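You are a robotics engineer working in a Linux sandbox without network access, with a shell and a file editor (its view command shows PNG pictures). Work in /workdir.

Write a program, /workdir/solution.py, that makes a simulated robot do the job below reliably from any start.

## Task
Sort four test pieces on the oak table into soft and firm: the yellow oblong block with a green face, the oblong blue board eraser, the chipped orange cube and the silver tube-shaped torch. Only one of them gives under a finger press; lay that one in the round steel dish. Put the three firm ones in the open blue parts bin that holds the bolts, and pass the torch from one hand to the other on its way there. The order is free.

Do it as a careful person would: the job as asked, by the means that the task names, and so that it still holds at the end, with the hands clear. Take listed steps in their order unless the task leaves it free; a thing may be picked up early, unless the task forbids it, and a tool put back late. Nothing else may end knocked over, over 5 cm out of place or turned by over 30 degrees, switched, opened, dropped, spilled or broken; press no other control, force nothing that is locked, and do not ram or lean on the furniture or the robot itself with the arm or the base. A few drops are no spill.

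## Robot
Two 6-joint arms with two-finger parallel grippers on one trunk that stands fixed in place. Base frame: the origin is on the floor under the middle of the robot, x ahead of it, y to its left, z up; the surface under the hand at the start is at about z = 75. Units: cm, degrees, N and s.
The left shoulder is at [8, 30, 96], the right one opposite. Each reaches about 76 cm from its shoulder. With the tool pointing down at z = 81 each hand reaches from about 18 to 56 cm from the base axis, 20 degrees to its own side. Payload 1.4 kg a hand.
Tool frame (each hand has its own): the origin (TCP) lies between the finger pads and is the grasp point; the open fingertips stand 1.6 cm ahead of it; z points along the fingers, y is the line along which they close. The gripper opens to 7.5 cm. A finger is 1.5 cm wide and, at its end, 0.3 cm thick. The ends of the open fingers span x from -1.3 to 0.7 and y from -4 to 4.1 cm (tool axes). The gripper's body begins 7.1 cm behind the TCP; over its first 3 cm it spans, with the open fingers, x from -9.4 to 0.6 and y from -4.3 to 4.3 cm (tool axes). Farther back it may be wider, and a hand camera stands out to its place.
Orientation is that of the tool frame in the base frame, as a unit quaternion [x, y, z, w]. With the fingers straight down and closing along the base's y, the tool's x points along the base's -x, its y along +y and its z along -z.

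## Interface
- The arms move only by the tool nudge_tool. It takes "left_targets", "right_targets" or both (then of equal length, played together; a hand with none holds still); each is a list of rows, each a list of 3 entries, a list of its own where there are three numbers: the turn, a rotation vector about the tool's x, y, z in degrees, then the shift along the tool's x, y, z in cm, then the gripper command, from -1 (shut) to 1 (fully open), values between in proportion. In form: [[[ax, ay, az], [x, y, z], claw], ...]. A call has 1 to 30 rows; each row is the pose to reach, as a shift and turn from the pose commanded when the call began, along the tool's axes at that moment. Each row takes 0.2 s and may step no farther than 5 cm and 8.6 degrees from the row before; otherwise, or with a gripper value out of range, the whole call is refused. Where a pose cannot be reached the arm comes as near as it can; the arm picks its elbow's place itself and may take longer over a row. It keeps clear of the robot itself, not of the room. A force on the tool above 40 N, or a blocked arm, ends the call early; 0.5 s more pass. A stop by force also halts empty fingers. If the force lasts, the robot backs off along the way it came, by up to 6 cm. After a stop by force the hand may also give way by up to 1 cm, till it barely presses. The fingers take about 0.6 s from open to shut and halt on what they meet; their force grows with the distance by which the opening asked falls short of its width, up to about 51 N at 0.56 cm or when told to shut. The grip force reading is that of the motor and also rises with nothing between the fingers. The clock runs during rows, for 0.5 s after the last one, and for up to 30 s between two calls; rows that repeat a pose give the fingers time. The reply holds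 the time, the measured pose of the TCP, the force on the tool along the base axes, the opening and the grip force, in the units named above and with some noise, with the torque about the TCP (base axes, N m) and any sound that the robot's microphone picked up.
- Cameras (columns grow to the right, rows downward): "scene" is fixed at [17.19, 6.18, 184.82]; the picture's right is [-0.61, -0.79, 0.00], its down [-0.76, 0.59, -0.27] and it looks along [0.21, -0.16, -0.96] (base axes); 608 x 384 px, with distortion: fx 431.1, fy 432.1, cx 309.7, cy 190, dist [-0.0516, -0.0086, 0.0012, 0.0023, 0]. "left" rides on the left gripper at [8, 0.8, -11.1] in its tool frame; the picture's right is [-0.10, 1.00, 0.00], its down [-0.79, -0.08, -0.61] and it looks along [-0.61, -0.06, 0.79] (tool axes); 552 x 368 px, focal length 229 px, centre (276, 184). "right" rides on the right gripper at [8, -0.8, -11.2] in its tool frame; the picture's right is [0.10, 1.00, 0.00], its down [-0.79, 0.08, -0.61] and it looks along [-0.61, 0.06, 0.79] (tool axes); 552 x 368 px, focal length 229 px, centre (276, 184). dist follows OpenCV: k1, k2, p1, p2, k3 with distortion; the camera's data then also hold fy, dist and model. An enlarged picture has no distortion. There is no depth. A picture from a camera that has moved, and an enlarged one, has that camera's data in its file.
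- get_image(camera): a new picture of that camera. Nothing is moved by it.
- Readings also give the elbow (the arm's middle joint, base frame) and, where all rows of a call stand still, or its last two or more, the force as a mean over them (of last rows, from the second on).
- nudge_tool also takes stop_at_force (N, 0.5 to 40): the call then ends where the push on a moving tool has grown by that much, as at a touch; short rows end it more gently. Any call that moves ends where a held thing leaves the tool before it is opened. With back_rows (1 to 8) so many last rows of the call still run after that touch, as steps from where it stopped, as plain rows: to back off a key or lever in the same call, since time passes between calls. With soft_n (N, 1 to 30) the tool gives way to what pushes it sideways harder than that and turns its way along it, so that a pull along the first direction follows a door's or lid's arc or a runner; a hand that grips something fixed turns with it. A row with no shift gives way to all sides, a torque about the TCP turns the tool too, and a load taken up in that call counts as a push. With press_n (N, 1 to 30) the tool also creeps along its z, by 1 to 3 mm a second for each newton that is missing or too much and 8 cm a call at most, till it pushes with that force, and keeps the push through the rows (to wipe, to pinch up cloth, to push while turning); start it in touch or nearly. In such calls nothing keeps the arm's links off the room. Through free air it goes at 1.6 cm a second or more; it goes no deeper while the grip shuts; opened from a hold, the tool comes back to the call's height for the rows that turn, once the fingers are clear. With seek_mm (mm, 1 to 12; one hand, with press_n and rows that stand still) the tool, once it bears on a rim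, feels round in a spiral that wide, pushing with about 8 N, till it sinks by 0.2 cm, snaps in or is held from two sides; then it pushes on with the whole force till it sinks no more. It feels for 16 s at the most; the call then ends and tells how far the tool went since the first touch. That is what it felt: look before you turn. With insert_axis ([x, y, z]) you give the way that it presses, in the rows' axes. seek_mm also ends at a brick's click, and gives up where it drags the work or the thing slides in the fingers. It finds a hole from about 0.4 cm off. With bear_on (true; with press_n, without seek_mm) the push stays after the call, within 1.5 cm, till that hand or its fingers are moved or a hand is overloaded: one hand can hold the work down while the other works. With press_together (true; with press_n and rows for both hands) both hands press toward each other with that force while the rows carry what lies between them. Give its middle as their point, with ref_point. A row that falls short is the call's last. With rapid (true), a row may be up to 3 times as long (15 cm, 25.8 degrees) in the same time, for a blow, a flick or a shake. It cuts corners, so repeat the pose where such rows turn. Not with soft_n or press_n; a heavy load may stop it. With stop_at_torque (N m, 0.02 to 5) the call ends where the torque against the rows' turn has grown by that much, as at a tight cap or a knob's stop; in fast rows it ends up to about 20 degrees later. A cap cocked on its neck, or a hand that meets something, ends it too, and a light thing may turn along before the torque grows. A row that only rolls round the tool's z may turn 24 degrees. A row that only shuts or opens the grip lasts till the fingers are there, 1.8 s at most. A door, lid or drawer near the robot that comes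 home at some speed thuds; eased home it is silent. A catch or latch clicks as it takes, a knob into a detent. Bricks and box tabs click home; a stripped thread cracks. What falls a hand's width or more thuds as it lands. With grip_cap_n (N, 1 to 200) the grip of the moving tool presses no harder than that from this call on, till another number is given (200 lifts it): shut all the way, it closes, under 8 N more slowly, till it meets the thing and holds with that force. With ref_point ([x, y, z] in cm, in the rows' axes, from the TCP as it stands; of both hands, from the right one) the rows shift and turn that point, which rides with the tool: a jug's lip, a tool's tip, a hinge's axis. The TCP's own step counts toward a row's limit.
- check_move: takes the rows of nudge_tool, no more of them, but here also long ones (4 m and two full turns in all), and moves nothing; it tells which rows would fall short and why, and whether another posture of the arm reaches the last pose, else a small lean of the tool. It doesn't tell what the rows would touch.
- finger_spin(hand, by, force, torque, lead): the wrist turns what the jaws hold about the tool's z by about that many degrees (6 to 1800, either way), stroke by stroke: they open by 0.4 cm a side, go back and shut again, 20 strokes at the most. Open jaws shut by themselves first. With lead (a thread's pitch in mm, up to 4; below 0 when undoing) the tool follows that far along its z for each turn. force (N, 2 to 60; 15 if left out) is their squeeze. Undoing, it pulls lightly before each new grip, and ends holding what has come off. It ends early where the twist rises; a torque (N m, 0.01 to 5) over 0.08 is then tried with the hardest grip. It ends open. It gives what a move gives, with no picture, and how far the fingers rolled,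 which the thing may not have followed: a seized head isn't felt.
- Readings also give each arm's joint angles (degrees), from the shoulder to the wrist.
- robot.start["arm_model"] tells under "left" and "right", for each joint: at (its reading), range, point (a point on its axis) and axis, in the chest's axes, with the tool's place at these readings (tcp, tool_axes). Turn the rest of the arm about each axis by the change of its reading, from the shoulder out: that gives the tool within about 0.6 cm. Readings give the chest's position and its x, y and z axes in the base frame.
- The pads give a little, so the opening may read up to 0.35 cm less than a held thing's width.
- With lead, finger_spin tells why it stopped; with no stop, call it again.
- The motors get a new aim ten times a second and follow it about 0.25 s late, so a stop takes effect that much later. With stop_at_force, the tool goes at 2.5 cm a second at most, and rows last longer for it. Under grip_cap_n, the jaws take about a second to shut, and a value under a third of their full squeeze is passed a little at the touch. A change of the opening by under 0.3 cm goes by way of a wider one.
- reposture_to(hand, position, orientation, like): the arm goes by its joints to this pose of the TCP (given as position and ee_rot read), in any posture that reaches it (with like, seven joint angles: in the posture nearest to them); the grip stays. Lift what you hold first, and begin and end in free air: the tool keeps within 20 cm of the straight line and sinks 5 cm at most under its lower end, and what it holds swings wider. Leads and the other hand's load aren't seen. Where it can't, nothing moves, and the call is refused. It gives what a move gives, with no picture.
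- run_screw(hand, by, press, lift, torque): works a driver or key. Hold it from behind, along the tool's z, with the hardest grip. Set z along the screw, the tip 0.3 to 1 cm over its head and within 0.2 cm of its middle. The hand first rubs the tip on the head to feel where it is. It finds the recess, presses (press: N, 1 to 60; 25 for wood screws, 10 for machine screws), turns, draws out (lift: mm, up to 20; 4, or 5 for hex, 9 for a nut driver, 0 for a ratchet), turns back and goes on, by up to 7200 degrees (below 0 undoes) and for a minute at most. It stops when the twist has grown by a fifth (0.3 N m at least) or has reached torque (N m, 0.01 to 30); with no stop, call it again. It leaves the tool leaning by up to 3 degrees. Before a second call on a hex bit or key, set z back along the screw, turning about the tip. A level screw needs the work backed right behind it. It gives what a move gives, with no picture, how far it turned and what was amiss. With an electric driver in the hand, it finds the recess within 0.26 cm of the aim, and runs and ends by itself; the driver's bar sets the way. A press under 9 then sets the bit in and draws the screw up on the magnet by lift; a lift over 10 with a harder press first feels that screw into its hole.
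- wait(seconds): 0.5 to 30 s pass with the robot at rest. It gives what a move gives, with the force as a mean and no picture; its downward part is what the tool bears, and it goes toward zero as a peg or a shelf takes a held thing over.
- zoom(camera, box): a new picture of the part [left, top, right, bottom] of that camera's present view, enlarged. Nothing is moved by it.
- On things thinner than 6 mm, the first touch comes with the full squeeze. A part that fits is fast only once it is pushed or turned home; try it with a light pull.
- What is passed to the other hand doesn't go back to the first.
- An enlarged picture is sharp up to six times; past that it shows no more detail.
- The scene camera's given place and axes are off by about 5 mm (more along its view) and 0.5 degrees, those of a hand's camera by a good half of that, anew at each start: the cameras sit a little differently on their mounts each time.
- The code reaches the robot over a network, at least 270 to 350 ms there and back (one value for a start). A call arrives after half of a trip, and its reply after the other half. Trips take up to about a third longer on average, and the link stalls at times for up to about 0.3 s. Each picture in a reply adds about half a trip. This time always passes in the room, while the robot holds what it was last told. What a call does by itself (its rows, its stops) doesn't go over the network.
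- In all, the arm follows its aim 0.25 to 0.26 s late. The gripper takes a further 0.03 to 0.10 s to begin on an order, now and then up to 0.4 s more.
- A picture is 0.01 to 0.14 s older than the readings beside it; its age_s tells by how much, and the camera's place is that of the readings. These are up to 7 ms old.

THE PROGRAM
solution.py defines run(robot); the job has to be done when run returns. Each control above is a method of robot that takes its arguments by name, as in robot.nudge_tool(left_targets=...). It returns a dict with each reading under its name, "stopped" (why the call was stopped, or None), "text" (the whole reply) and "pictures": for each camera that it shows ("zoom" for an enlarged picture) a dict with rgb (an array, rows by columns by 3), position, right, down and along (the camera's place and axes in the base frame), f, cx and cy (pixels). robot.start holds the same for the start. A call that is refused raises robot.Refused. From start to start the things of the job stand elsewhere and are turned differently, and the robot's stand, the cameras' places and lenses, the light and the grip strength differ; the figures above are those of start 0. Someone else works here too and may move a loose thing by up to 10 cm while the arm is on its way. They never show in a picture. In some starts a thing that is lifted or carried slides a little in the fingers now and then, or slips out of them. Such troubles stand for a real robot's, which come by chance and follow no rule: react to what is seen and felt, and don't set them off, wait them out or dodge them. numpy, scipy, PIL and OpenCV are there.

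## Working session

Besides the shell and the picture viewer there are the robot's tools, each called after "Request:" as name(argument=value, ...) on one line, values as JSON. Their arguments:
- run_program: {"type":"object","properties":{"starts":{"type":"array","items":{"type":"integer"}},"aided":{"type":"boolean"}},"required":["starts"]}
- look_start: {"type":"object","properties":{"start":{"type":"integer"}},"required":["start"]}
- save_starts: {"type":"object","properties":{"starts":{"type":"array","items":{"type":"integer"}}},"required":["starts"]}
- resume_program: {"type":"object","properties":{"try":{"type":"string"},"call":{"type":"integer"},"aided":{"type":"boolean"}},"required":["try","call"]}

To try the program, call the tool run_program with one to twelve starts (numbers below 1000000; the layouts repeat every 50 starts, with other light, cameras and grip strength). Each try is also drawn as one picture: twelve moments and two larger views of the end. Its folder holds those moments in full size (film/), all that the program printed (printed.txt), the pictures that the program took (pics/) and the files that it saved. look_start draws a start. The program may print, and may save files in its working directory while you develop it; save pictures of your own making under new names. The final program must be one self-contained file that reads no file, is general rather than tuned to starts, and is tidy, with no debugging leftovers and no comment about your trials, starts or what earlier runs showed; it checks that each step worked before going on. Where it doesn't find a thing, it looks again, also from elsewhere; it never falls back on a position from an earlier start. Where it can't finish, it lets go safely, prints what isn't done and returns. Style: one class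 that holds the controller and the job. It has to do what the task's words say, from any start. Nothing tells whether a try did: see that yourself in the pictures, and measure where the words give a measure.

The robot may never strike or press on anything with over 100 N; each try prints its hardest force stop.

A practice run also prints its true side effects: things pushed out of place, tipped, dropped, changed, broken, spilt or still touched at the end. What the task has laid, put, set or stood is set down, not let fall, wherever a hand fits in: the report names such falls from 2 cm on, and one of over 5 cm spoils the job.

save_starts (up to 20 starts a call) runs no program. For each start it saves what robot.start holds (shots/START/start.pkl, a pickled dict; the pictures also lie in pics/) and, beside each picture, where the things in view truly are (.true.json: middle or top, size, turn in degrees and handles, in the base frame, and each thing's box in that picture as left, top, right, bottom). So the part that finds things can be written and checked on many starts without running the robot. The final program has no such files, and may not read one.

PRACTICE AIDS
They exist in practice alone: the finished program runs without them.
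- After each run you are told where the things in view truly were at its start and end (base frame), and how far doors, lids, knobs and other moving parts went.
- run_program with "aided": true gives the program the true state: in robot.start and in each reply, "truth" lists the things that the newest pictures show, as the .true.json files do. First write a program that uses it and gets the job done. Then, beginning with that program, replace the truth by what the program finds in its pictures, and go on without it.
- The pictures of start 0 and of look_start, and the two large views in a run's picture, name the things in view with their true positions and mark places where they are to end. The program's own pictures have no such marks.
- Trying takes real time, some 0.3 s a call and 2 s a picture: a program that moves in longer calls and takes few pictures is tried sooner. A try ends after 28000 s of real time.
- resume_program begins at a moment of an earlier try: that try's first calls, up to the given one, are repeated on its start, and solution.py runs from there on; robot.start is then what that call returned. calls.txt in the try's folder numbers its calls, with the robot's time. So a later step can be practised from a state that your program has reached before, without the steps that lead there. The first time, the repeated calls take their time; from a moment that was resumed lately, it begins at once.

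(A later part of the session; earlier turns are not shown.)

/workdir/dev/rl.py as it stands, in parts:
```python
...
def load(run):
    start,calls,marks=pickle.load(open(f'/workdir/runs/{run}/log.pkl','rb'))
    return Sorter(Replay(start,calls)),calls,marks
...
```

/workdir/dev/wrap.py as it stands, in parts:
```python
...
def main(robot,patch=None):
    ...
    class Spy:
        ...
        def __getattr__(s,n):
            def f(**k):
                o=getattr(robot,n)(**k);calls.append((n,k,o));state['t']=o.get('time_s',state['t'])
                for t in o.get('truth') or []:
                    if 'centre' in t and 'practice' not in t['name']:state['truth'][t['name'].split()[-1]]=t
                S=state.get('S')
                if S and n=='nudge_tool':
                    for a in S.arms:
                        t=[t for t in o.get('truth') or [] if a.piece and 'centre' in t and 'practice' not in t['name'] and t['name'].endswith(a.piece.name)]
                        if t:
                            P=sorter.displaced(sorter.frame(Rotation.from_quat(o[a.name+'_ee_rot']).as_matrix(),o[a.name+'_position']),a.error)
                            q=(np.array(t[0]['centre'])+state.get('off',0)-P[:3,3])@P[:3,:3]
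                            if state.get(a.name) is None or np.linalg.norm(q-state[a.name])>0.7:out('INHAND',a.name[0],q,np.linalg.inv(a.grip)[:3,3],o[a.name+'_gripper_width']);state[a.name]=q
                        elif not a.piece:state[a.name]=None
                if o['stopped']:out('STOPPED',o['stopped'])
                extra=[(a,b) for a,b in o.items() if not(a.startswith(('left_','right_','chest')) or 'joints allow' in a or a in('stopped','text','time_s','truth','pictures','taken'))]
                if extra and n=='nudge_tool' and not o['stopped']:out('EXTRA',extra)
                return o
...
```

```bash
cd /workdir; cp dev/sorter.py dev/sorter_v4.py; n=$(grep -m1 STOPPED runs/012_start3/log.txt | awk '{print $1}'); dev/L 012_start3 $((n-17)) $((n+24)) | grep -v "settle.* n 0" | cut -c1-165
```

```text
 13 26.7 look r [-0.17 -1.24 -0.23 -3.22 2.54 0.24] [117 124] [3, 3]
 13 26.7 fit sponge [0.25 0.01 0. 0. 0. 0.] [0.95]
 14 29.8 glide r [33.11 -11.76 77.4] miss [0.3 0.1 0.4 0.2 -0.6 -0.] lag [0. 0. 0.] n 1 Fz 1.4
 15 31.2 settle r [33.11 -11.76 77.4] miss [-0. -0. 0. -0. -0.1 0.1] lag [-0.2 -0.1 -0.3] n 1 Fz 1.6
 16 33.3 squeeze r 4 5.81 3.2 [33.07 -11.73 77.42] [32.0, -11.5, 76.6] 
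 17 35.1 squeeze r 14 4.37 6.6 [33.11 -11.75 77.43] [32.0, -11.5, 76.6] 
 18 36.1 squeeze r 4 4.03 7.9 [33.09 -11.71 77.43] [32.0, -11.5, 76.6] 
 19 38.1 INHAND r [1.62 0.07 0.55] [1.48 0. 0.34] 4.03
 19 38.1 glide r [33.11 -11.76 81.9] miss [-0.5 -0.4 -0.8 -0.7 1.1 0.1] lag [-0.2 -0.1 -0.3] n 1 Fz -3.4 [31.4, -11.9, 80.1] 
 21 39.4 look r [-0.25 -1.17 -0.2 -3.19 2.65 0.24] [116 120] [3, 3]
 22 39.4 fit sponge [0.05 -0. -0.51 -0. -0. 0.] [0.93, 0.0]
 22 39.4 lay right dish
 23 46.7 INHAND r [4.34 0.88 1.55] [1.61 0. 0.84] 4.03
 23 46.7 travel r [60.97 -22.34 88.34] miss [-0.3 0.1 -0.1 -0.4 0.3 -0.4] lag [-0.2 -0.1 -0.3] n 1 Fz -2.8 [57.2, -21.7, 85.3] 
 26 49.3 look r [-1.54 -0.6 -0.75 -1.06 3.66 0.54] [122 128] [3, 3]
 27 49.3 fit sponge [0.01 0. -0.01 -0. -0.6 -0.] [0.93, 0.0]
 27 49.3 fit dish [-0.5 -0.02 0.19 0. 0. 0.] [0.83]
 28 52.5 INHAND r [3.53 0.2 1.43] [1.6 -0. 0.86] 4.03
 28 52.5 settle r [60.97 -22.34 88.34] miss [-1. 0. -0.1 0.6 0.1 0.4] lag [-0.1 -0.2 -0.4] n 1 Fz -4.2 [57.3, -22.4, 85.7] 
 29 53.4 INHAND r [0.97 0.19 -0.43] [1.6 -0. 0.86] 4.03
 29 53.4 STOPPED stopped in row 1 (right hand): the force on the tool passed its limit at 40 N (the readings are from after the stop); the commanded pose is now the 
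 29 53.4 PRINT Trying again: the right hand was stopped: stopped in row 1 (right hand): the force on the tool passed its limit at 40 N (the readings are from after t
 29 53.4 recover
 31 57.6 STOPPED stopped (right hand): the force on the tool passed its limit at 40 N (the readings are from after the stop); the commanded pose is now the measured 
 34 60.3 look r [-2.01 -0.72 -0.58 -1. 3.9 0.53] [120 123] [3, 3]
 35 60.3 fit sponge [-0.03 -0. 0.1 0. -0.6 -0.] [0.93, 0.0]
 35 60.3 lay right dish
 36 64.3 INHAND r [-0.51 0.18 0.06] [1.59 -0. 0.76] 4.03
 36 64.3 EXTRA [('stops so far', '2, the hardest at 40 N')]
 36 64.3 travel r [60.87 -22.35 88.84] miss [-1.4 -0.2 -2.6 -0.5 4.5 -0.1] lag [0. 0. 0.] n 1 Fz 0.4 [60.1, -22.2, 86.4] 
 39 67.0 look r [-1.06 -0.71 -0.73 -0.9 3.67 0.53] [123 132] [3, 3]
 40 67.0 fit sponge [0.1 -0. -0.14 0. 0.6 -0.] [0.91, 0.0]
 40 67.0 fit dish [-0.44 -0.02 0.12 0. 0. 0.] [0.82]
 41 70.2 INHAND r [1.45 0.13 0.52] [1.54 -0. 0.92] 4.03
 41 70.2 EXTRA [('stops so far', '2, the hardest at 40 N')]
 42 71.6 EXTRA [('stops so far', '2, the hardest at 40 N')]
 42 71.6 settle r [60.87 -22.35 88.84] miss [0.1 -0. -0.2 0. 0.2 0.1] lag [1.3 0.2 2.8] n 2 Fz -3.0 [60.0, -22.3, 87.5] 
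 43 73.6 EXTRA [('stops so far', '2, the hardest at 40 N')]
 43 73.6 glide r [60.87 -22.35 84.34] miss [-0.3 -0.1 -0. -0. 0.3 0.1] lag [1.3 0.2 2.8] n 1 Fz 0.4 [59.7, -22.4, 83.2] 
 45 75.0 look r [-0.76 -0.73 -0.78 -1.06 3.85 0.38] [118 123] [3, 3]
 46 75.0 fit sponge [-0.01 0. 0.01 -0. 0.6 0.] [0.88, 0.0]
 46 75.0 fit dish [-0.44 -0.02 0.06 0. 0. 0.] [0.81]
 47 78.3 EXTRA [('stops so far', '2, the hardest at 40 N')]
 47 78.3 glide r [60.87 -22.35 82.84] miss [-0.4 -0.2 -0. -0.3 0.2 -0.1] lag [1.3 0.2 2.8] n 1 Fz -0.6 [59.4, -22.4, 81.7] 
 48 80.0 EXTRA [('stops so far', '2, the hardest at 40 N')]
 48 80.0 glide r [60.87 -22.35 81.44] miss [-0.1 -0.1 0.8 0. -0.7 -0.] lag [1.5 0.3 2.8] n 1 Fz 0.9 [59.8, -22.4, 81.2] 
 49 82.0 EXTRA [('stops so far', '2, the hardest at 40 N')]
 49 82.0 glide r [60.87 -22.35 80.44] miss [0.1 -0. 1.1 0. -1.4 0.1] lag [1.6 0.4 2.4] n 1 Fz 1.1 [60.0, -22.2, 80.5] 
 50 83.8 EXTRA [('stops so far', '2, the hardest at 40 N')]
 50 83.8 glide r [60.87 -22.35 79.54] miss [-0.2 -0. 0.9 -0. -0.2 0.1] lag [1.5 0.4 2.4] n 1 Fz 1.0 [59.6, -22.2, 79.5] 
 51 85.6 EXTRA [('stops so far', '2, the hardest at 40 N')]
 51 85.6 glide r [60.87 -22.35 78.74] miss [-0.3 -0. 0.7 -0.1 0.1 0.2] lag [1.7 0.4 2.4] n 1 Fz 1.8 [59.6, -22.2, 78.6] 
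 52 87.5 EXTRA [('stops so far', '2, the hardest at 40 N')]
 52 87.5 glide r [60.87 -22.35 77.94] miss [-0. -0. 1. -0. -0.1 0.1] lag [1.8 0.4 2.4] n 1 Fz 0.7 [59.8, -22.2, 78.2] 
 53 89.3 EXTRA [('stops so far', '2, the hardest at 40 N')]
 53 89.3 glide r [60.87 -22.35 77.14] miss [0.2 -0. 1.5 0. -0.8 -0.] lag [1.8 0.4 2.4] n 1 Fz 2.8 [60.0, -22.2, 78.1] 
```

```bash
cd /workdir; sed -i "s/'truth','pictures','taken'))\]/'truth','pictures','taken','stops so far'))]/" dev/wrap.py; n=$(grep -m1 "out of reach" runs/012_start3/log.txt | awk '{print $1}'); dev/L 012_start3 $((n-3)) $((n+4)) | grep -v "settle.* n 0\|EXTRA ..'stops" | cut -c1-250; cat > dev/t_elb.py <<'E'
import sys,glob,os,pickle,numpy as np
for d in sorted(glob.glob('/workdir/runs/%s*'%sys.argv[1])):
    st,calls,marks=pickle.load(open(d+'/log.pkl','rb'))
    r=[(i,a[0],o[a+'_joint angles'][3],np.linalg.norm(o[a+'_ft_force'])) for i,(n,k,o) in enumerate(calls,1) if 'left_position' in o for a in('left','right')]
    e=min(r,key=lambda x:x[2]);f=max(r,key=lambda x:x[3])
    print(os.path.basename(d),'min elbow',e[:3],'max force %d %s %.0f %.0f'%f,'n<38:',sum(x[2]<38 for x in r))
E
python dev/t_elb.py 012; grep -h "out of reach" runs/012_start3/log.txt | cut -c1-400 | head -2
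```

```text
 96 165.6 glide r [49.84 2.8 77.57] miss [0.1 0.1 0.7 0.5 -0.6 -0.1] lag [1.8 0.2 0.9] n 1 Fz 4.2 [50.2, 2.8, 78.1] 180.0 2
 97 167.4 glide r [49.84 2.8 76.77] miss [0.2 0.3 1.4 1.2 -0.8 0.2] lag [1.7 0.1 0.9] n 1 Fz 4.7 [50.3, 2.9, 78.1] 180.0 2
 98 169.2 glide r [49.84 2.8 75.97] miss [0.2 0.4 2.2 1.7 -0.6 0.3] lag [1.6 -0.1 0.9] n 1 Fz 6.3 [50.4, 3.0, 78.1] -180.0 2
 98 169.2 lower r [49.84 2.8 77.87] miss [0.2 0.4 0.3 1.7 -0.6 0.3] lag [1.6 -0.1 0.9] n 6 Fz 6.3 [50.4, 3.0, 78.1] -180.0 2
 99 171.3 EXTRA [('right hand out of reach, approached as far as the arm can', "row 1 (row 1: the arm can't take that pose from this posture; short by 0.0 cm and 3.0 degrees)"), ('stops so far', '2, t
 99 171.3 PRINT Trying again: the right hand was stopped: right hand out of reach, approached as far as the arm can.
 99 171.3 recover
103 184.2 travel r [17.41 -54.46 99.01] miss [0.3 -0.1 -0.2 -0.1 -0. 0.3] lag [0. 0. 0.] n 1 Fz 0.4
103 184.2 survey
012_start10 min elbow (181, 'l', 37.1) max force 144 r 56 15 n<38: 1
012_start12 min elbow (147, 'r', 37.7) max force 196 l 44 14 n<38: 2
012_start13 min elbow (184, 'l', 47.4) max force 188 l 48 14 n<38: 0
012_start14 min elbow (134, 'r', 41.1) max force 138 r 44 13 n<38: 0
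012_start3 min elbow (31, 'r', 25.1) max force 28 r 26 22 n<38: 9
012_start7 min elbow (171, 'r', 43.8) max force 218 l 54 14 n<38: 0
012_start8 min elbow (24, 'r', 44.9) max force 61 l 52 12 n<38: 0
012_start9 min elbow (185, 'l', 41.0) max force 143 r 50 17 n<38: 0
 99  171.3    EXTRA [('right hand out of reach, approached as far as the arm can', "row 1 (row 1: the arm can't take that pose from this posture; short by 0.0 cm and 3.0 degrees)"), ('stops so far', '2, the hardest at 40 N')]
 99  171.3  PRINT Trying again: the right hand was stopped: right hand out of reach, approached as far as the arm can.
```

```bash
cd /workdir; ls; ls dev; sed -n 1,420p dev/sorter.py
```

```text
dev
pics
runs
shots
solution.py
start0
view
L
__pycache__
base.py
cam.py
col.py
data.py
devsol.py
ed.py
fake.py
mkdata.py
mont.py
reg0.py
rl.py
sorter.py
sorter_v1.py
sorter_v2.py
sorter_v3.py
sorter_v4.py
t_elb.py
t_err.py
t_err2.py
t_find.py
t_find2.py
t_fit.py
t_lie.py
t_plan.py
t_reg.py
tips.py
truth.py
vara.py
varb.py
wire.py
wrap.py
"""Sorts four test pieces into soft (steel dish) and firm (blue parts bin).

The scene camera maps the table and the things on it. A hand finds its true pose on that map
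by matching the wood grain in its own picture. Every piece is squeezed between the fingers to
tell soft from firm, and the torch changes hands on its way to the bin.

Poses are 4 x 4 matrices, or stacks of them. Units are cm, degrees and N.
"""
from collections import Counter
from types import SimpleNamespace as Record

import cv2
import numpy as np
from scipy.spatial.distance import cdist
from scipy.spatial.transform import Rotation

TABLE = 75.0
PIECES = ("sponge", "cube", "torch", "eraser")
SIZES = {"sponge": (9.6, 6.6, 3.2), "cube": (3.0, 3.0, 3.0), "torch": (16.7, 4.4, 4.4),
         "eraser": (11.2, 5.0, 3.0), "bin": (20.0, 14.0, 9.0), "dish": (14.8, 14.8, 4.2)}
CORNER_RADIUS = {"sponge": 0.9, "cube": 0.05, "eraser": 0.7, "dish": 7.4}
TORCH_PROFILE = np.array([(-8.35, 1.5), (2.4, 1.5), (4.1, 2.2), (8.35, 2.2)])  # along, radius
TORCH_REST = (1.94, -3.0)  # height of the middle and pitch when it lies on head and tail
FLOORS = {"bin": 0.3, "dish": 1.4}
BOLT_HEIGHT = 1.5
CLUTTER_HEIGHT = 8.0
SLOTS = {"cube": (-7.2, -1.5), "torch": (0.0, 4.2), "eraser": (1.0, -1.0), "sponge": (1.0, -1.0)}

FULL_OPENING = 7.5
FINGERTIP = (0.4, 0.22, 1.6)  # tool x, offset from the pad, tool z
FINGER_OUTLINE = np.array([  # tool x, tool z, thickness
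    (0.6, -6.3, 2.8), (0.6, -5.0, 2.8), (0.6, -2.5, 1.5), (0.6, 1.6, 0.3), (-0.7, 1.6, 0.3),
    (-5.3, -2.9, 1.6), (-7.2, -4.0, 2.2), (-9.4, -4.6, 2.4), (-9.4, -6.3, 2.6), (0.6, -4.6, 2.6)])
SHELF = ((2.0, 0.0, 82.0), (14.0, 42.0, 3.5))  # the robot's own: middle, half size
LIGHT_PRESS, HARD_PRESS, FULL_PRESS = 4, 14, 200
SOFT_GIVE = 0.4
TORCH_SAG = 2.0
HAND_DRIFT = (0.7, 0.7, 0.6, 2.0, 2.0, 2.0)  # how much a hand's error may change between looks
ATTEMPTS = 30

MAP_ORIGIN, MAP_SIZE, MAP_CELL = np.array([10.0, -65.0]), np.array([85.0, 130.0]), 0.125
FLOOR_CELL = 0.1
FLOOR_GRID = np.moveaxis(np.mgrid[-9:9:FLOOR_CELL, -6:6:FLOOR_CELL], 0, -1)


def shift(x=0.0, y=0.0, z=0.0):
    offset = np.stack(np.broadcast_arrays(x, y, z), -1)
    pose = np.tile(np.eye(4), offset.shape[:-1] + (1, 1))
    pose[..., :3, 3] = offset
    return pose


def turn(axis, degrees):
    angle = np.radians(degrees)
    i, j = {"x": (1, 2), "y": (2, 0), "z": (0, 1)}[axis]
    pose = np.tile(np.eye(4), np.shape(angle) + (1, 1))
    pose[..., i, i] = pose[..., j, j] = np.cos(angle)
    pose[..., j, i], pose[..., i, j] = np.sin(angle), -np.sin(angle)
    return pose


def frame(axes, origin):
    pose = shift(*origin)
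    pose[:3, :3] = axes
    return pose


def pointing_down(lean):
    """The tool pointing down, with its fingers swung forward by `lean`."""
    return turn("y", 180.0 - np.asarray(lean))


def transform(pose, points):
    return points @ np.swapaxes(pose[..., :3, :3], -1, -2) + pose[..., None, :3, 3]


def heading(pose):
    return np.degrees(np.arctan2(pose[1, 0], pose[0, 0]))


def difference(pose, origin):
    """Shift and rotation vector, along the base axes, that lead from `origin` to `pose`."""
    spin = Rotation.from_matrix(pose[..., :3, :3] @ np.swapaxes(origin[..., :3, :3], -1, -2))
    return np.concatenate([pose[..., :3, 3] - origin[..., :3, 3], spin.as_rotvec(degrees=True)], -1)


def displaced(pose, change):
    """The pose after a shift and a turn about its own origin; the reverse of `difference`."""
    result = shift(*np.moveaxis(pose[..., :3, 3] + change[..., :3], -1, 0))
    spin = Rotation.from_rotvec(change[..., 3:], degrees=True)
    result[..., :3, :3] = spin.as_matrix() @ pose[..., :3, :3]
    return result


def separation(pose, other):
    """How far two poses are apart, with ten degrees counting as a centimetre."""
    return np.linalg.norm(difference(pose, other) / (1, 1, 1, 10, 10, 10), axis=-1)


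def at_pose(thing, pose):
    return Record(**dict(vars(thing), pose=pose))


def line(start, end, count=12):
    return displaced(start, np.linspace(0, 1, count)[:, None] * difference(end, start))


def combinations(*values):
    return [grid.ravel().astype(float) for grid in np.meshgrid(*values, indexing="ij")]


def box_distance(points, half):
    excess = np.abs(points) - half
    return np.linalg.norm(np.maximum(excess, 0), axis=-1) + np.minimum(excess.max(-1), 0)


def blurred(layer, sigma):
    return cv2.GaussianBlur(layer, (0, 0), sigma)


def grown(layer, radius):
    return cv2.dilate(layer, cv2.getStructuringElement(cv2.MORPH_ELLIPSE, (2 * round(radius) + 1,) * 2))


def shortfall(value, wanted, least):
    """A cost that is 0 from `wanted` up, 1 at `least` and infinite below that."""
    return np.where(value < least, np.inf, (np.maximum(wanted - value, 0) / (wanted - least)) ** 2)


class Sorter:
    """The controller and the job. A step that does not work out raises RuntimeError."""

    def __init__(self, robot):
        self.robot = robot
        self.readings = robot.start
        self.arms = [self.make_arm(name) for name in ("left", "right")]
        self.things = {}           # by name: size, pose and the container it lies in
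        self.soft = {}             # by name: whether it gave under the fingers
        self.setbacks = Counter()  # by name: how often laying it down has failed
        self.leeway = 0.0          # clearance waived when nothing can be done otherwise
        self.torch_taker = None
        self.scene = self.grain = self.bare = self.top = self.edge = self.bolts = None
        self.clutter = np.full((1, 1), CLUTTER_HEIGHT)

    # ---------------------------------------------------------------- kinematics

    def make_arm(self, name):
        model = self.robot.start["arm_model"][name]
        chest = np.array(self.robot.start["chest position"])
        points, axes = np.array(model["point"]) + chest, np.array(model["axis"])
        tool = frame(model["tool_axes"], model["tcp"] + chest)
        wrist = points[6] + axes[6] * ((points[5] - points[6]) @ axes[6])
        arm = Record(
            name=name, side=np.sign(points[0, 1]), base=np.append(points[0, :2], points[1, 2]),
            shoulder=np.linalg.norm((points[1] - points[0])[:2]),
            links=np.linalg.norm(np.diff([points[1], points[3], points[4], wrist], axis=0), axis=1),
            wrist=(wrist - tool[:3, 3]) @ tool[:3, :3],
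            aim=self.read_pose(name),  # the pose last commanded
            lag=np.zeros(6),           # from the pose read to the pose commanded
            error=np.zeros(6),         # from the pose read to the true pose on the map
            tips={-1: [], 1: []}, opening=FULL_OPENING, halted=False, piece=None, grip=None)
        joints = [0, 1, 3, 4, 5, 6]
        ranges, now = np.array(model["range"])[joints], np.array(model["at"])[joints]
        arm.limits = ranges - ranges.mean(1, keepdims=True)
        arm.limits[1:4] = (ranges + (self.joint_angles(arm, tool)[0] - now)[:, None])[1:4]
        arm.rest = (shift(*arm.base) @ turn("z", 65 * arm.side) @ shift(27, 0, 3)
                    @ pointing_down(12))
        return arm

    @staticmethod
    def joint_angles(arm, pose):
        """Angles for a pose, or for the nearest one in reach, and the reach left over."""
        upper, fore, last = arm.links
        wrist = pose[..., :3, :3] @ arm.wrist + pose[..., :3, 3] - arm.base
        swing = np.arctan2(wrist[..., 1], wrist[..., 0])
        axes = turn("z", -np.degrees(swing)) @ pose
        pitch = np.arctan2(axes[..., 0, 2], axes[..., 2, 2]) % (2 * np.pi)
        yaw = -np.arcsin(np.clip(axes[..., 1, 2], -1, 1))
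        roll = np.arctan2(axes[..., 1, 0], axes[..., 1, 1])
        out = np.hypot(wrist[..., 0], wrist[..., 1]) - arm.shoulder - last * np.sin(pitch)
        up = wrist[..., 2] - last * np.cos(pitch)
        span = np.hypot(out, up)
        elbow = np.arccos(np.clip((span**2 - upper**2 - fore**2) / (2 * upper * fore), -1, 0.96))
        lift = np.arctan2(out, up) - np.arctan2(fore * np.sin(elbow), upper + fore * np.cos(elbow))
        angles = np.stack([swing, lift, elbow, pitch - lift - elbow, yaw, roll], -1)
        return np.degrees(angles), upper + fore - span

    @staticmethod
    def chain(arm, angles):
        """Poses of the shoulder, the ends of the three links and the tool."""
        swing, lift, elbow, pitch, yaw, roll = np.moveaxis(angles, -1, 0)
        poses = [shift(*arm.base) @ turn("z", swing) @ shift(arm.shoulder)]
        for angle, length in zip((lift, elbow, pitch), arm.links):
            poses.append(poses[-1] @ turn("y", angle) @ shift(z=length))
        return poses + [poses[-1] @ turn("x", yaw) @ turn("z", roll) @ shift(*-arm.wrist)]

    def within_reach(self, arm, poses):
        angles = self.joint_angles(arm, poses)[0]
        return self.chain(arm, np.clip(angles, arm.limits[:, 0] + 1, arm.limits[:, 1] - 1))[-1]

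    def strain(self, arm, poses):
        """Cost of coming near a joint's stop or the end of the reach."""
        angles, spare = self.joint_angles(arm, displaced(poses, -arm.error))
        room = np.minimum(angles - arm.limits[:, 0], arm.limits[:, 1] - angles).min(-1)
        return 3 * shortfall(room, 12, 4) + 3 * shortfall(spare, 3.5, 0.7)

    def read_pose(self, name):
        axes = Rotation.from_quat(self.readings[name + "_ee_rot"]).as_matrix()
        return frame(axes, self.readings[name + "_position"])

    def true_pose(self, arm):
        return displaced(self.read_pose(arm.name), arm.error)

    def aimed_pose(self, arm):
        return displaced(displaced(arm.aim, -arm.lag), arm.error)

    def width(self, arm):
        return self.readings[arm.name + "_gripper_width"]

    def other(self, arm):
        return self.arms[arm is self.arms[0]]

    # ---------------------------------------------------------------- shapes

    @staticmethod
    def parts(thing):
        """Corner points of the convex parts of a thing, about its middle."""
        half = np.array(thing.size) / 2
        angle = np.radians(np.arange(7.5, 360, 15))
        circle = np.stack([np.cos(angle), np.sin(angle)], 1)
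        if thing.name == "torch":
            rings = [np.insert(radius * circle, 0, along, 1) for along, radius in TORCH_PROFILE]
            return [np.vstack(rings[:2]), np.vstack(rings[1:])]
        if thing.name == "bin":
            wall = [(-1, -1), (-1, 0), (-0.5, 1), (1, 1), (1, -1)]
            lip = [(-0.5, 0.9), (-0.5, 1), (1, 1), (1, 0.9)]
            return [half * [(x, y, z) for x, z in outline for y in (-across, across)]
                    for outline, across in ((wall, 1), (lip, 1.07))]
        radius = CORNER_RADIUS[thing.name]
        outline = radius * circle + np.sign(circle) * (half[:2] - radius)
        levels = [half[2]] if thing.name == "dish" else [half[2], -half[2]]
        return [np.vstack([np.insert(outline, 2, level, 1) for level in levels])]

    @staticmethod
    def piece_balls(piece):
        """Balls (x, y, z, radius) that outline a piece."""
        if piece.name == "torch":
            along, angle = combinations(np.linspace(-8.35, 8.35, 13), np.radians(range(0, 360, 45)))
            radius = np.interp(along, *TORCH_PROFILE.T)
            return np.stack([along, radius * np.cos(angle), radius * np.sin(angle), 0 * along], 1)
        half = np.array(piece.size) / 2 - 0.3
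        grid = combinations(*[np.linspace(-h, h, int(1.6 * h) + 2) for h in half[:2]],
                            [-half[2], half[2]])
        return np.insert(np.stack(grid, 1), 3, 0.3, 1)

    @staticmethod
    def hand_parts(opening):
        """Balls (x, y, z, radius) that outline each finger, the body, the camera and the wrist."""
        x, z, thickness = np.vstack([
            np.linspace(a, b, int(np.linalg.norm(b - a) / 1.1) + 1, endpoint=False)
            for a, b in zip(FINGER_OUTLINE, FINGER_OUTLINE[1:])]).T
        fingers = [np.vstack([np.stack([x, side * (opening / 2 + face * thickness), z, 0 * x], 1)
                              for face in (0, 1)]) for side in (-1, 1)]
        body = combinations(np.linspace(-8.6, -0.2, 6), np.linspace(-3.5, 3.5, 4), -7.1, 1.3)
        camera = [(x, 0, -11.6, 1.0) for x in np.arange(0, 8, 1.2)] + [(8.6, 0, -11.8, 2.0)]
        wrist = [(-4.4, 0, -11, 3.2), (-4.4, 0, -17, 5.0)]
        return fingers + [np.stack(body, 1), np.array(camera), np.array(wrist)]

    def hand_balls(self, opening):
        return np.vstack(self.hand_parts(opening))

    @staticmethod
    def grip_width(piece):
        return 2 * TORCH_PROFILE[0, 1] if piece.name == "torch" else piece.size[1]

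    @staticmethod
    def distance(thing, points):
        """Distance from points to a thing; the bin and the dish are hollow."""
        local = (points - thing.pose[:3, 3]) @ thing.pose[:3, :3]
        x, y, z = np.moveaxis(local, -1, 0)
        half = np.array(thing.size) / 2
        if thing.name == "torch":
            gaps = np.abs(x) - half[0], np.hypot(y, z) - np.interp(x, *TORCH_PROFILE.T)
        elif thing.name == "bin":
            outside = np.maximum(np.abs(x) - half[0], np.abs(y) - half[1] - 0.5 * (z > 3))
            slope = 0.74 * (z - 0.9 * np.maximum(x + half[0], 0))
            front = np.hypot(np.maximum(np.abs(x + half[0] - 0.15) - 0.2, 0), np.maximum(z, 0))
            inside = np.minimum(half[0] - x, half[1] - np.abs(y)) - 0.35
            gaps = np.maximum(inside, outside), np.maximum(z - half[2], slope)
            return np.minimum(np.hypot(*np.maximum(gaps, 0)), np.maximum(front, outside))
        elif thing.name == "dish":
            radius = np.hypot(x, y)
            wall = np.interp(z, (-1, half[2]), (6.1, 6.9))
            gaps = np.maximum(wall - radius, radius - half[0]), z - half[2]
        else:
            return box_distance(local, half)
        return np.hypot(*np.maximum(gaps, 0))

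    def clearance(self, poses, balls, ignore=None):
        """For each pose, the least gap between the balls and what is on or at the table."""
        points = transform(poses, balls[:, :3])
        gap = points[..., 2] - TABLE - self.on_map(self.clutter, points) + 0.8
        gap = np.minimum(gap, box_distance(points - SHELF[0], SHELF[1]) - 1.5)
        for arm in self.arms:
            gap = np.minimum(gap, np.linalg.norm(points[..., :2] - arm.base[:2], axis=-1) - 7.5)
        for thing in self.things.values():
            if thing.name != ignore:
                gap = np.minimum(gap, self.distance(thing, points))
        return (gap - balls[:, 3]).min(-1)

    @staticmethod
    def on_map(layer, points):
        cells = np.clip((points[..., :2] - MAP_ORIGIN) / MAP_CELL, 0, np.array(layer.shape) - 1)
        return layer[cells[..., 0].astype(int), cells[..., 1].astype(int)]

    # ---------------------------------------------------------------- pictures

    @staticmethod
    def make_view(picture):
        """A picture with its camera and with a mask for each colour, balanced on the oak."""
        smooth = cv2.GaussianBlur(picture["rgb"].astype(np.float32), (0, 0), 0.8) + 8
        red, green, blue = np.moveaxis(np.log(smooth), -1, 0)
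        u, v, light = red - green, blue - green, smooth[..., 1] / 185
        oak = (u > 0.03) & (u < 0.45) & (v > -0.75) & (v < -0.2) & (light > 0.55)
        if oak.mean() > 0.03:
            u, v = u - np.median(u[oak]) + 0.23, v - np.median(v[oak]) - 0.42
            light = light / np.median(light[oak])
        tint = v + 1.6 * u
        grey = (v > -0.27) & (v < 0.06) & (np.abs(tint) < 0.2)
        colours = {
            "oak": (v < -0.3) & (u < 0.38) & (np.abs(tint + 0.04) < 0.15) & (light > 0.3),
            "sponge": (tint < -0.24) & (v < -0.18) & (v > -1.1),
            "cube": (u > 0.39) & (v < -0.5) & (np.abs(tint - 0.08) < 0.25),
            "eraser": (v > 0.04) & (v < 0.34) & (u < -0.08) & (u + v < 0.09),
            "bin": (v > 0.34) | (v > 0.04) & (u < 0.15) & (u + v >= 0.09),
            "torch": grey & (light > 0.42),
            "dish": grey,
            "dark": (light < 0.58) & (v > -0.42) & (v < 0.1) & (np.abs(tint) < 0.25)}
        axes = Rotation.from_matrix([picture[key] for key in ("right", "down", "along")]).as_matrix().T
        lens = np.array([[picture["f"], 0, picture["cx"] - 0.5],
                         [0, picture["f"], picture["cy"] - 0.5], [0, 0, 1]])
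        return Record(pose=frame(axes, picture["position"]), lens=lens, colours=colours,
                      rgb=smooth, valid=picture["rgb"].any(-1), registered=False)

    @staticmethod
    def project(view, points):
        local = (points - view.pose[:3, 3]) @ view.pose[:3, :3]
        return local[..., :2] / np.maximum(local[..., 2:], 1.0) * view.lens[0, 0] + view.lens[:2, 2]

    @staticmethod
    def from_above(view, layer, height, cell=MAP_CELL):
        """A layer of a picture laid on the map, as if all of it lay at the given height."""
        corner = np.append(MAP_ORIGIN, height) - view.pose[:3, 3]
        plane = np.stack([(0, cell, 0), (cell, 0, 0), corner], 1)
        rows, columns = np.indices(layer.shape)
        rays = np.stack([columns, rows, np.ones_like(rows)], -1) @ np.linalg.inv(view.lens).T
        sink = -(rays @ view.pose[2, :3]) / np.linalg.norm(rays, axis=-1)
        sharp = sink > np.sqrt(abs(corner[2]) / view.lens[0, 0] / 0.45)
        return cv2.warpPerspective(
            np.float32(layer * (view.valid & sharp)), view.lens @ view.pose[:3, :3].T @ plane,
            tuple(int(side / cell) for side in MAP_SIZE[::-1]),
            flags=cv2.INTER_LINEAR | cv2.WARP_INVERSE_MAP)

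    def blank_arms(self, view):
        """Marks as unknown what the arms hide in a view from the scene camera."""
        octagon = turn("z", np.arange(0, 360, 45))[:, None, :3, 0] @ view.pose[:3, :3].T
        for arm in self.arms:
            tool = self.true_pose(arm)
            parts = [(transform(tool, part[:, :3]), part[:, 3:] + 0.4)
                     for part in self.hand_parts(self.width(arm))]
            joints = self.chain(arm, self.joint_angles(arm, self.read_pose(arm.name))[0])
            parts += [(np.array([a[:3, 3], b[:3, 3]]), 5.3) for a, b in zip(joints, joints[1:4])]
            parts += [(transform(joints[3], np.array([(0, 0, 0), (-6, 0, 0)])), 4.2)]
            view.valid &= self.paint(view.valid.shape, [
                self.project(view, np.vstack(points + octagon * radii)) for points, radii in parts]) == 0
        return view

    def scene_view(self):
        """The scene camera's picture at twice its size, put together from four enlargements."""
        whole = self.robot.start["pictures"]["scene"]
        height, width = whole["rgb"].shape[:2]
        joined = dict(whole, f=2 * whole["f"], cx=2 * whole["cx"], cy=2 * whole["cy"],
                      rgb=np.zeros((2 * height, 2 * width, 3), np.float32))
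        for left, top in zip(*combinations((0, 0.47), (0, 0.47))):
            box = np.array([left, top, left + 0.53, top + 0.53]) * [width, height, width, height]
            tile = self.robot.zoom(camera="scene", box=box.astype(int).tolist())["pictures"]["zoom"]
            scale = joined["f"] / tile["f"]
            x, y = (joined[key] - 0.5 - scale * (tile[key] - 0.5) for key in ("cx", "cy"))
            part = cv2.warpAffine(np.float32(tile["rgb"]), np.array([[scale, 0, x], [0, scale, y]]),
                                  (2 * width, 2 * height), borderValue=(-1e6,) * 3)
            filled = part[..., 1] >= 0
            shared = filled & joined["rgb"].any(-1)
            gain = (joined["rgb"][shared, 1].sum() + 1) / (part[shared, 1].sum() + 1)
            joined["rgb"][filled] = gain * part[filled]
        return self.make_view(joined)

    def hand_view(self, arm, reply=None):
        """A picture from a hand's camera, which also tells where that hand truly is."""
        if reply is None:
            self.come_to_rest(arm)
            reply = self.robot.get_image(camera=arm.name)
        view, tool = self.make_view(reply["pictures"][arm.name]), self.read_pose(arm.name)
        view.pose = np.linalg.inv(tool) @ view.pose
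        self.correct_mount(arm, view)
        self.blank_hand(arm, view)
        self.register(arm, view, tool)
        return view

    def blank_hand(self, arm, view):
        """Marks as unknown what a hand hides from its camera; fingers hide no firm piece they hold."""
        parts = [part[:, :3] for part in self.hand_parts(self.width(arm))[:3]]
        parts[2] = np.vstack([part[part[:, 2] < -5.5] for part in parts])
        in_front = parts[2:] if arm.piece and not self.soft[arm.piece.name] else parts
        hidden = self.paint(view.valid.shape, [self.project(view, part) for part in in_front])
        view.valid &= cv2.dilate(hidden, np.ones((5, 5), np.uint8)) == 0

    def correct_mount(self, arm, view):
        """Moves the camera, given in the tool's frame, so that the fingertips line up."""
        normal, moment = 0.02 * np.eye(3), np.zeros(3)
        for side, sightings in arm.tips.items():
```

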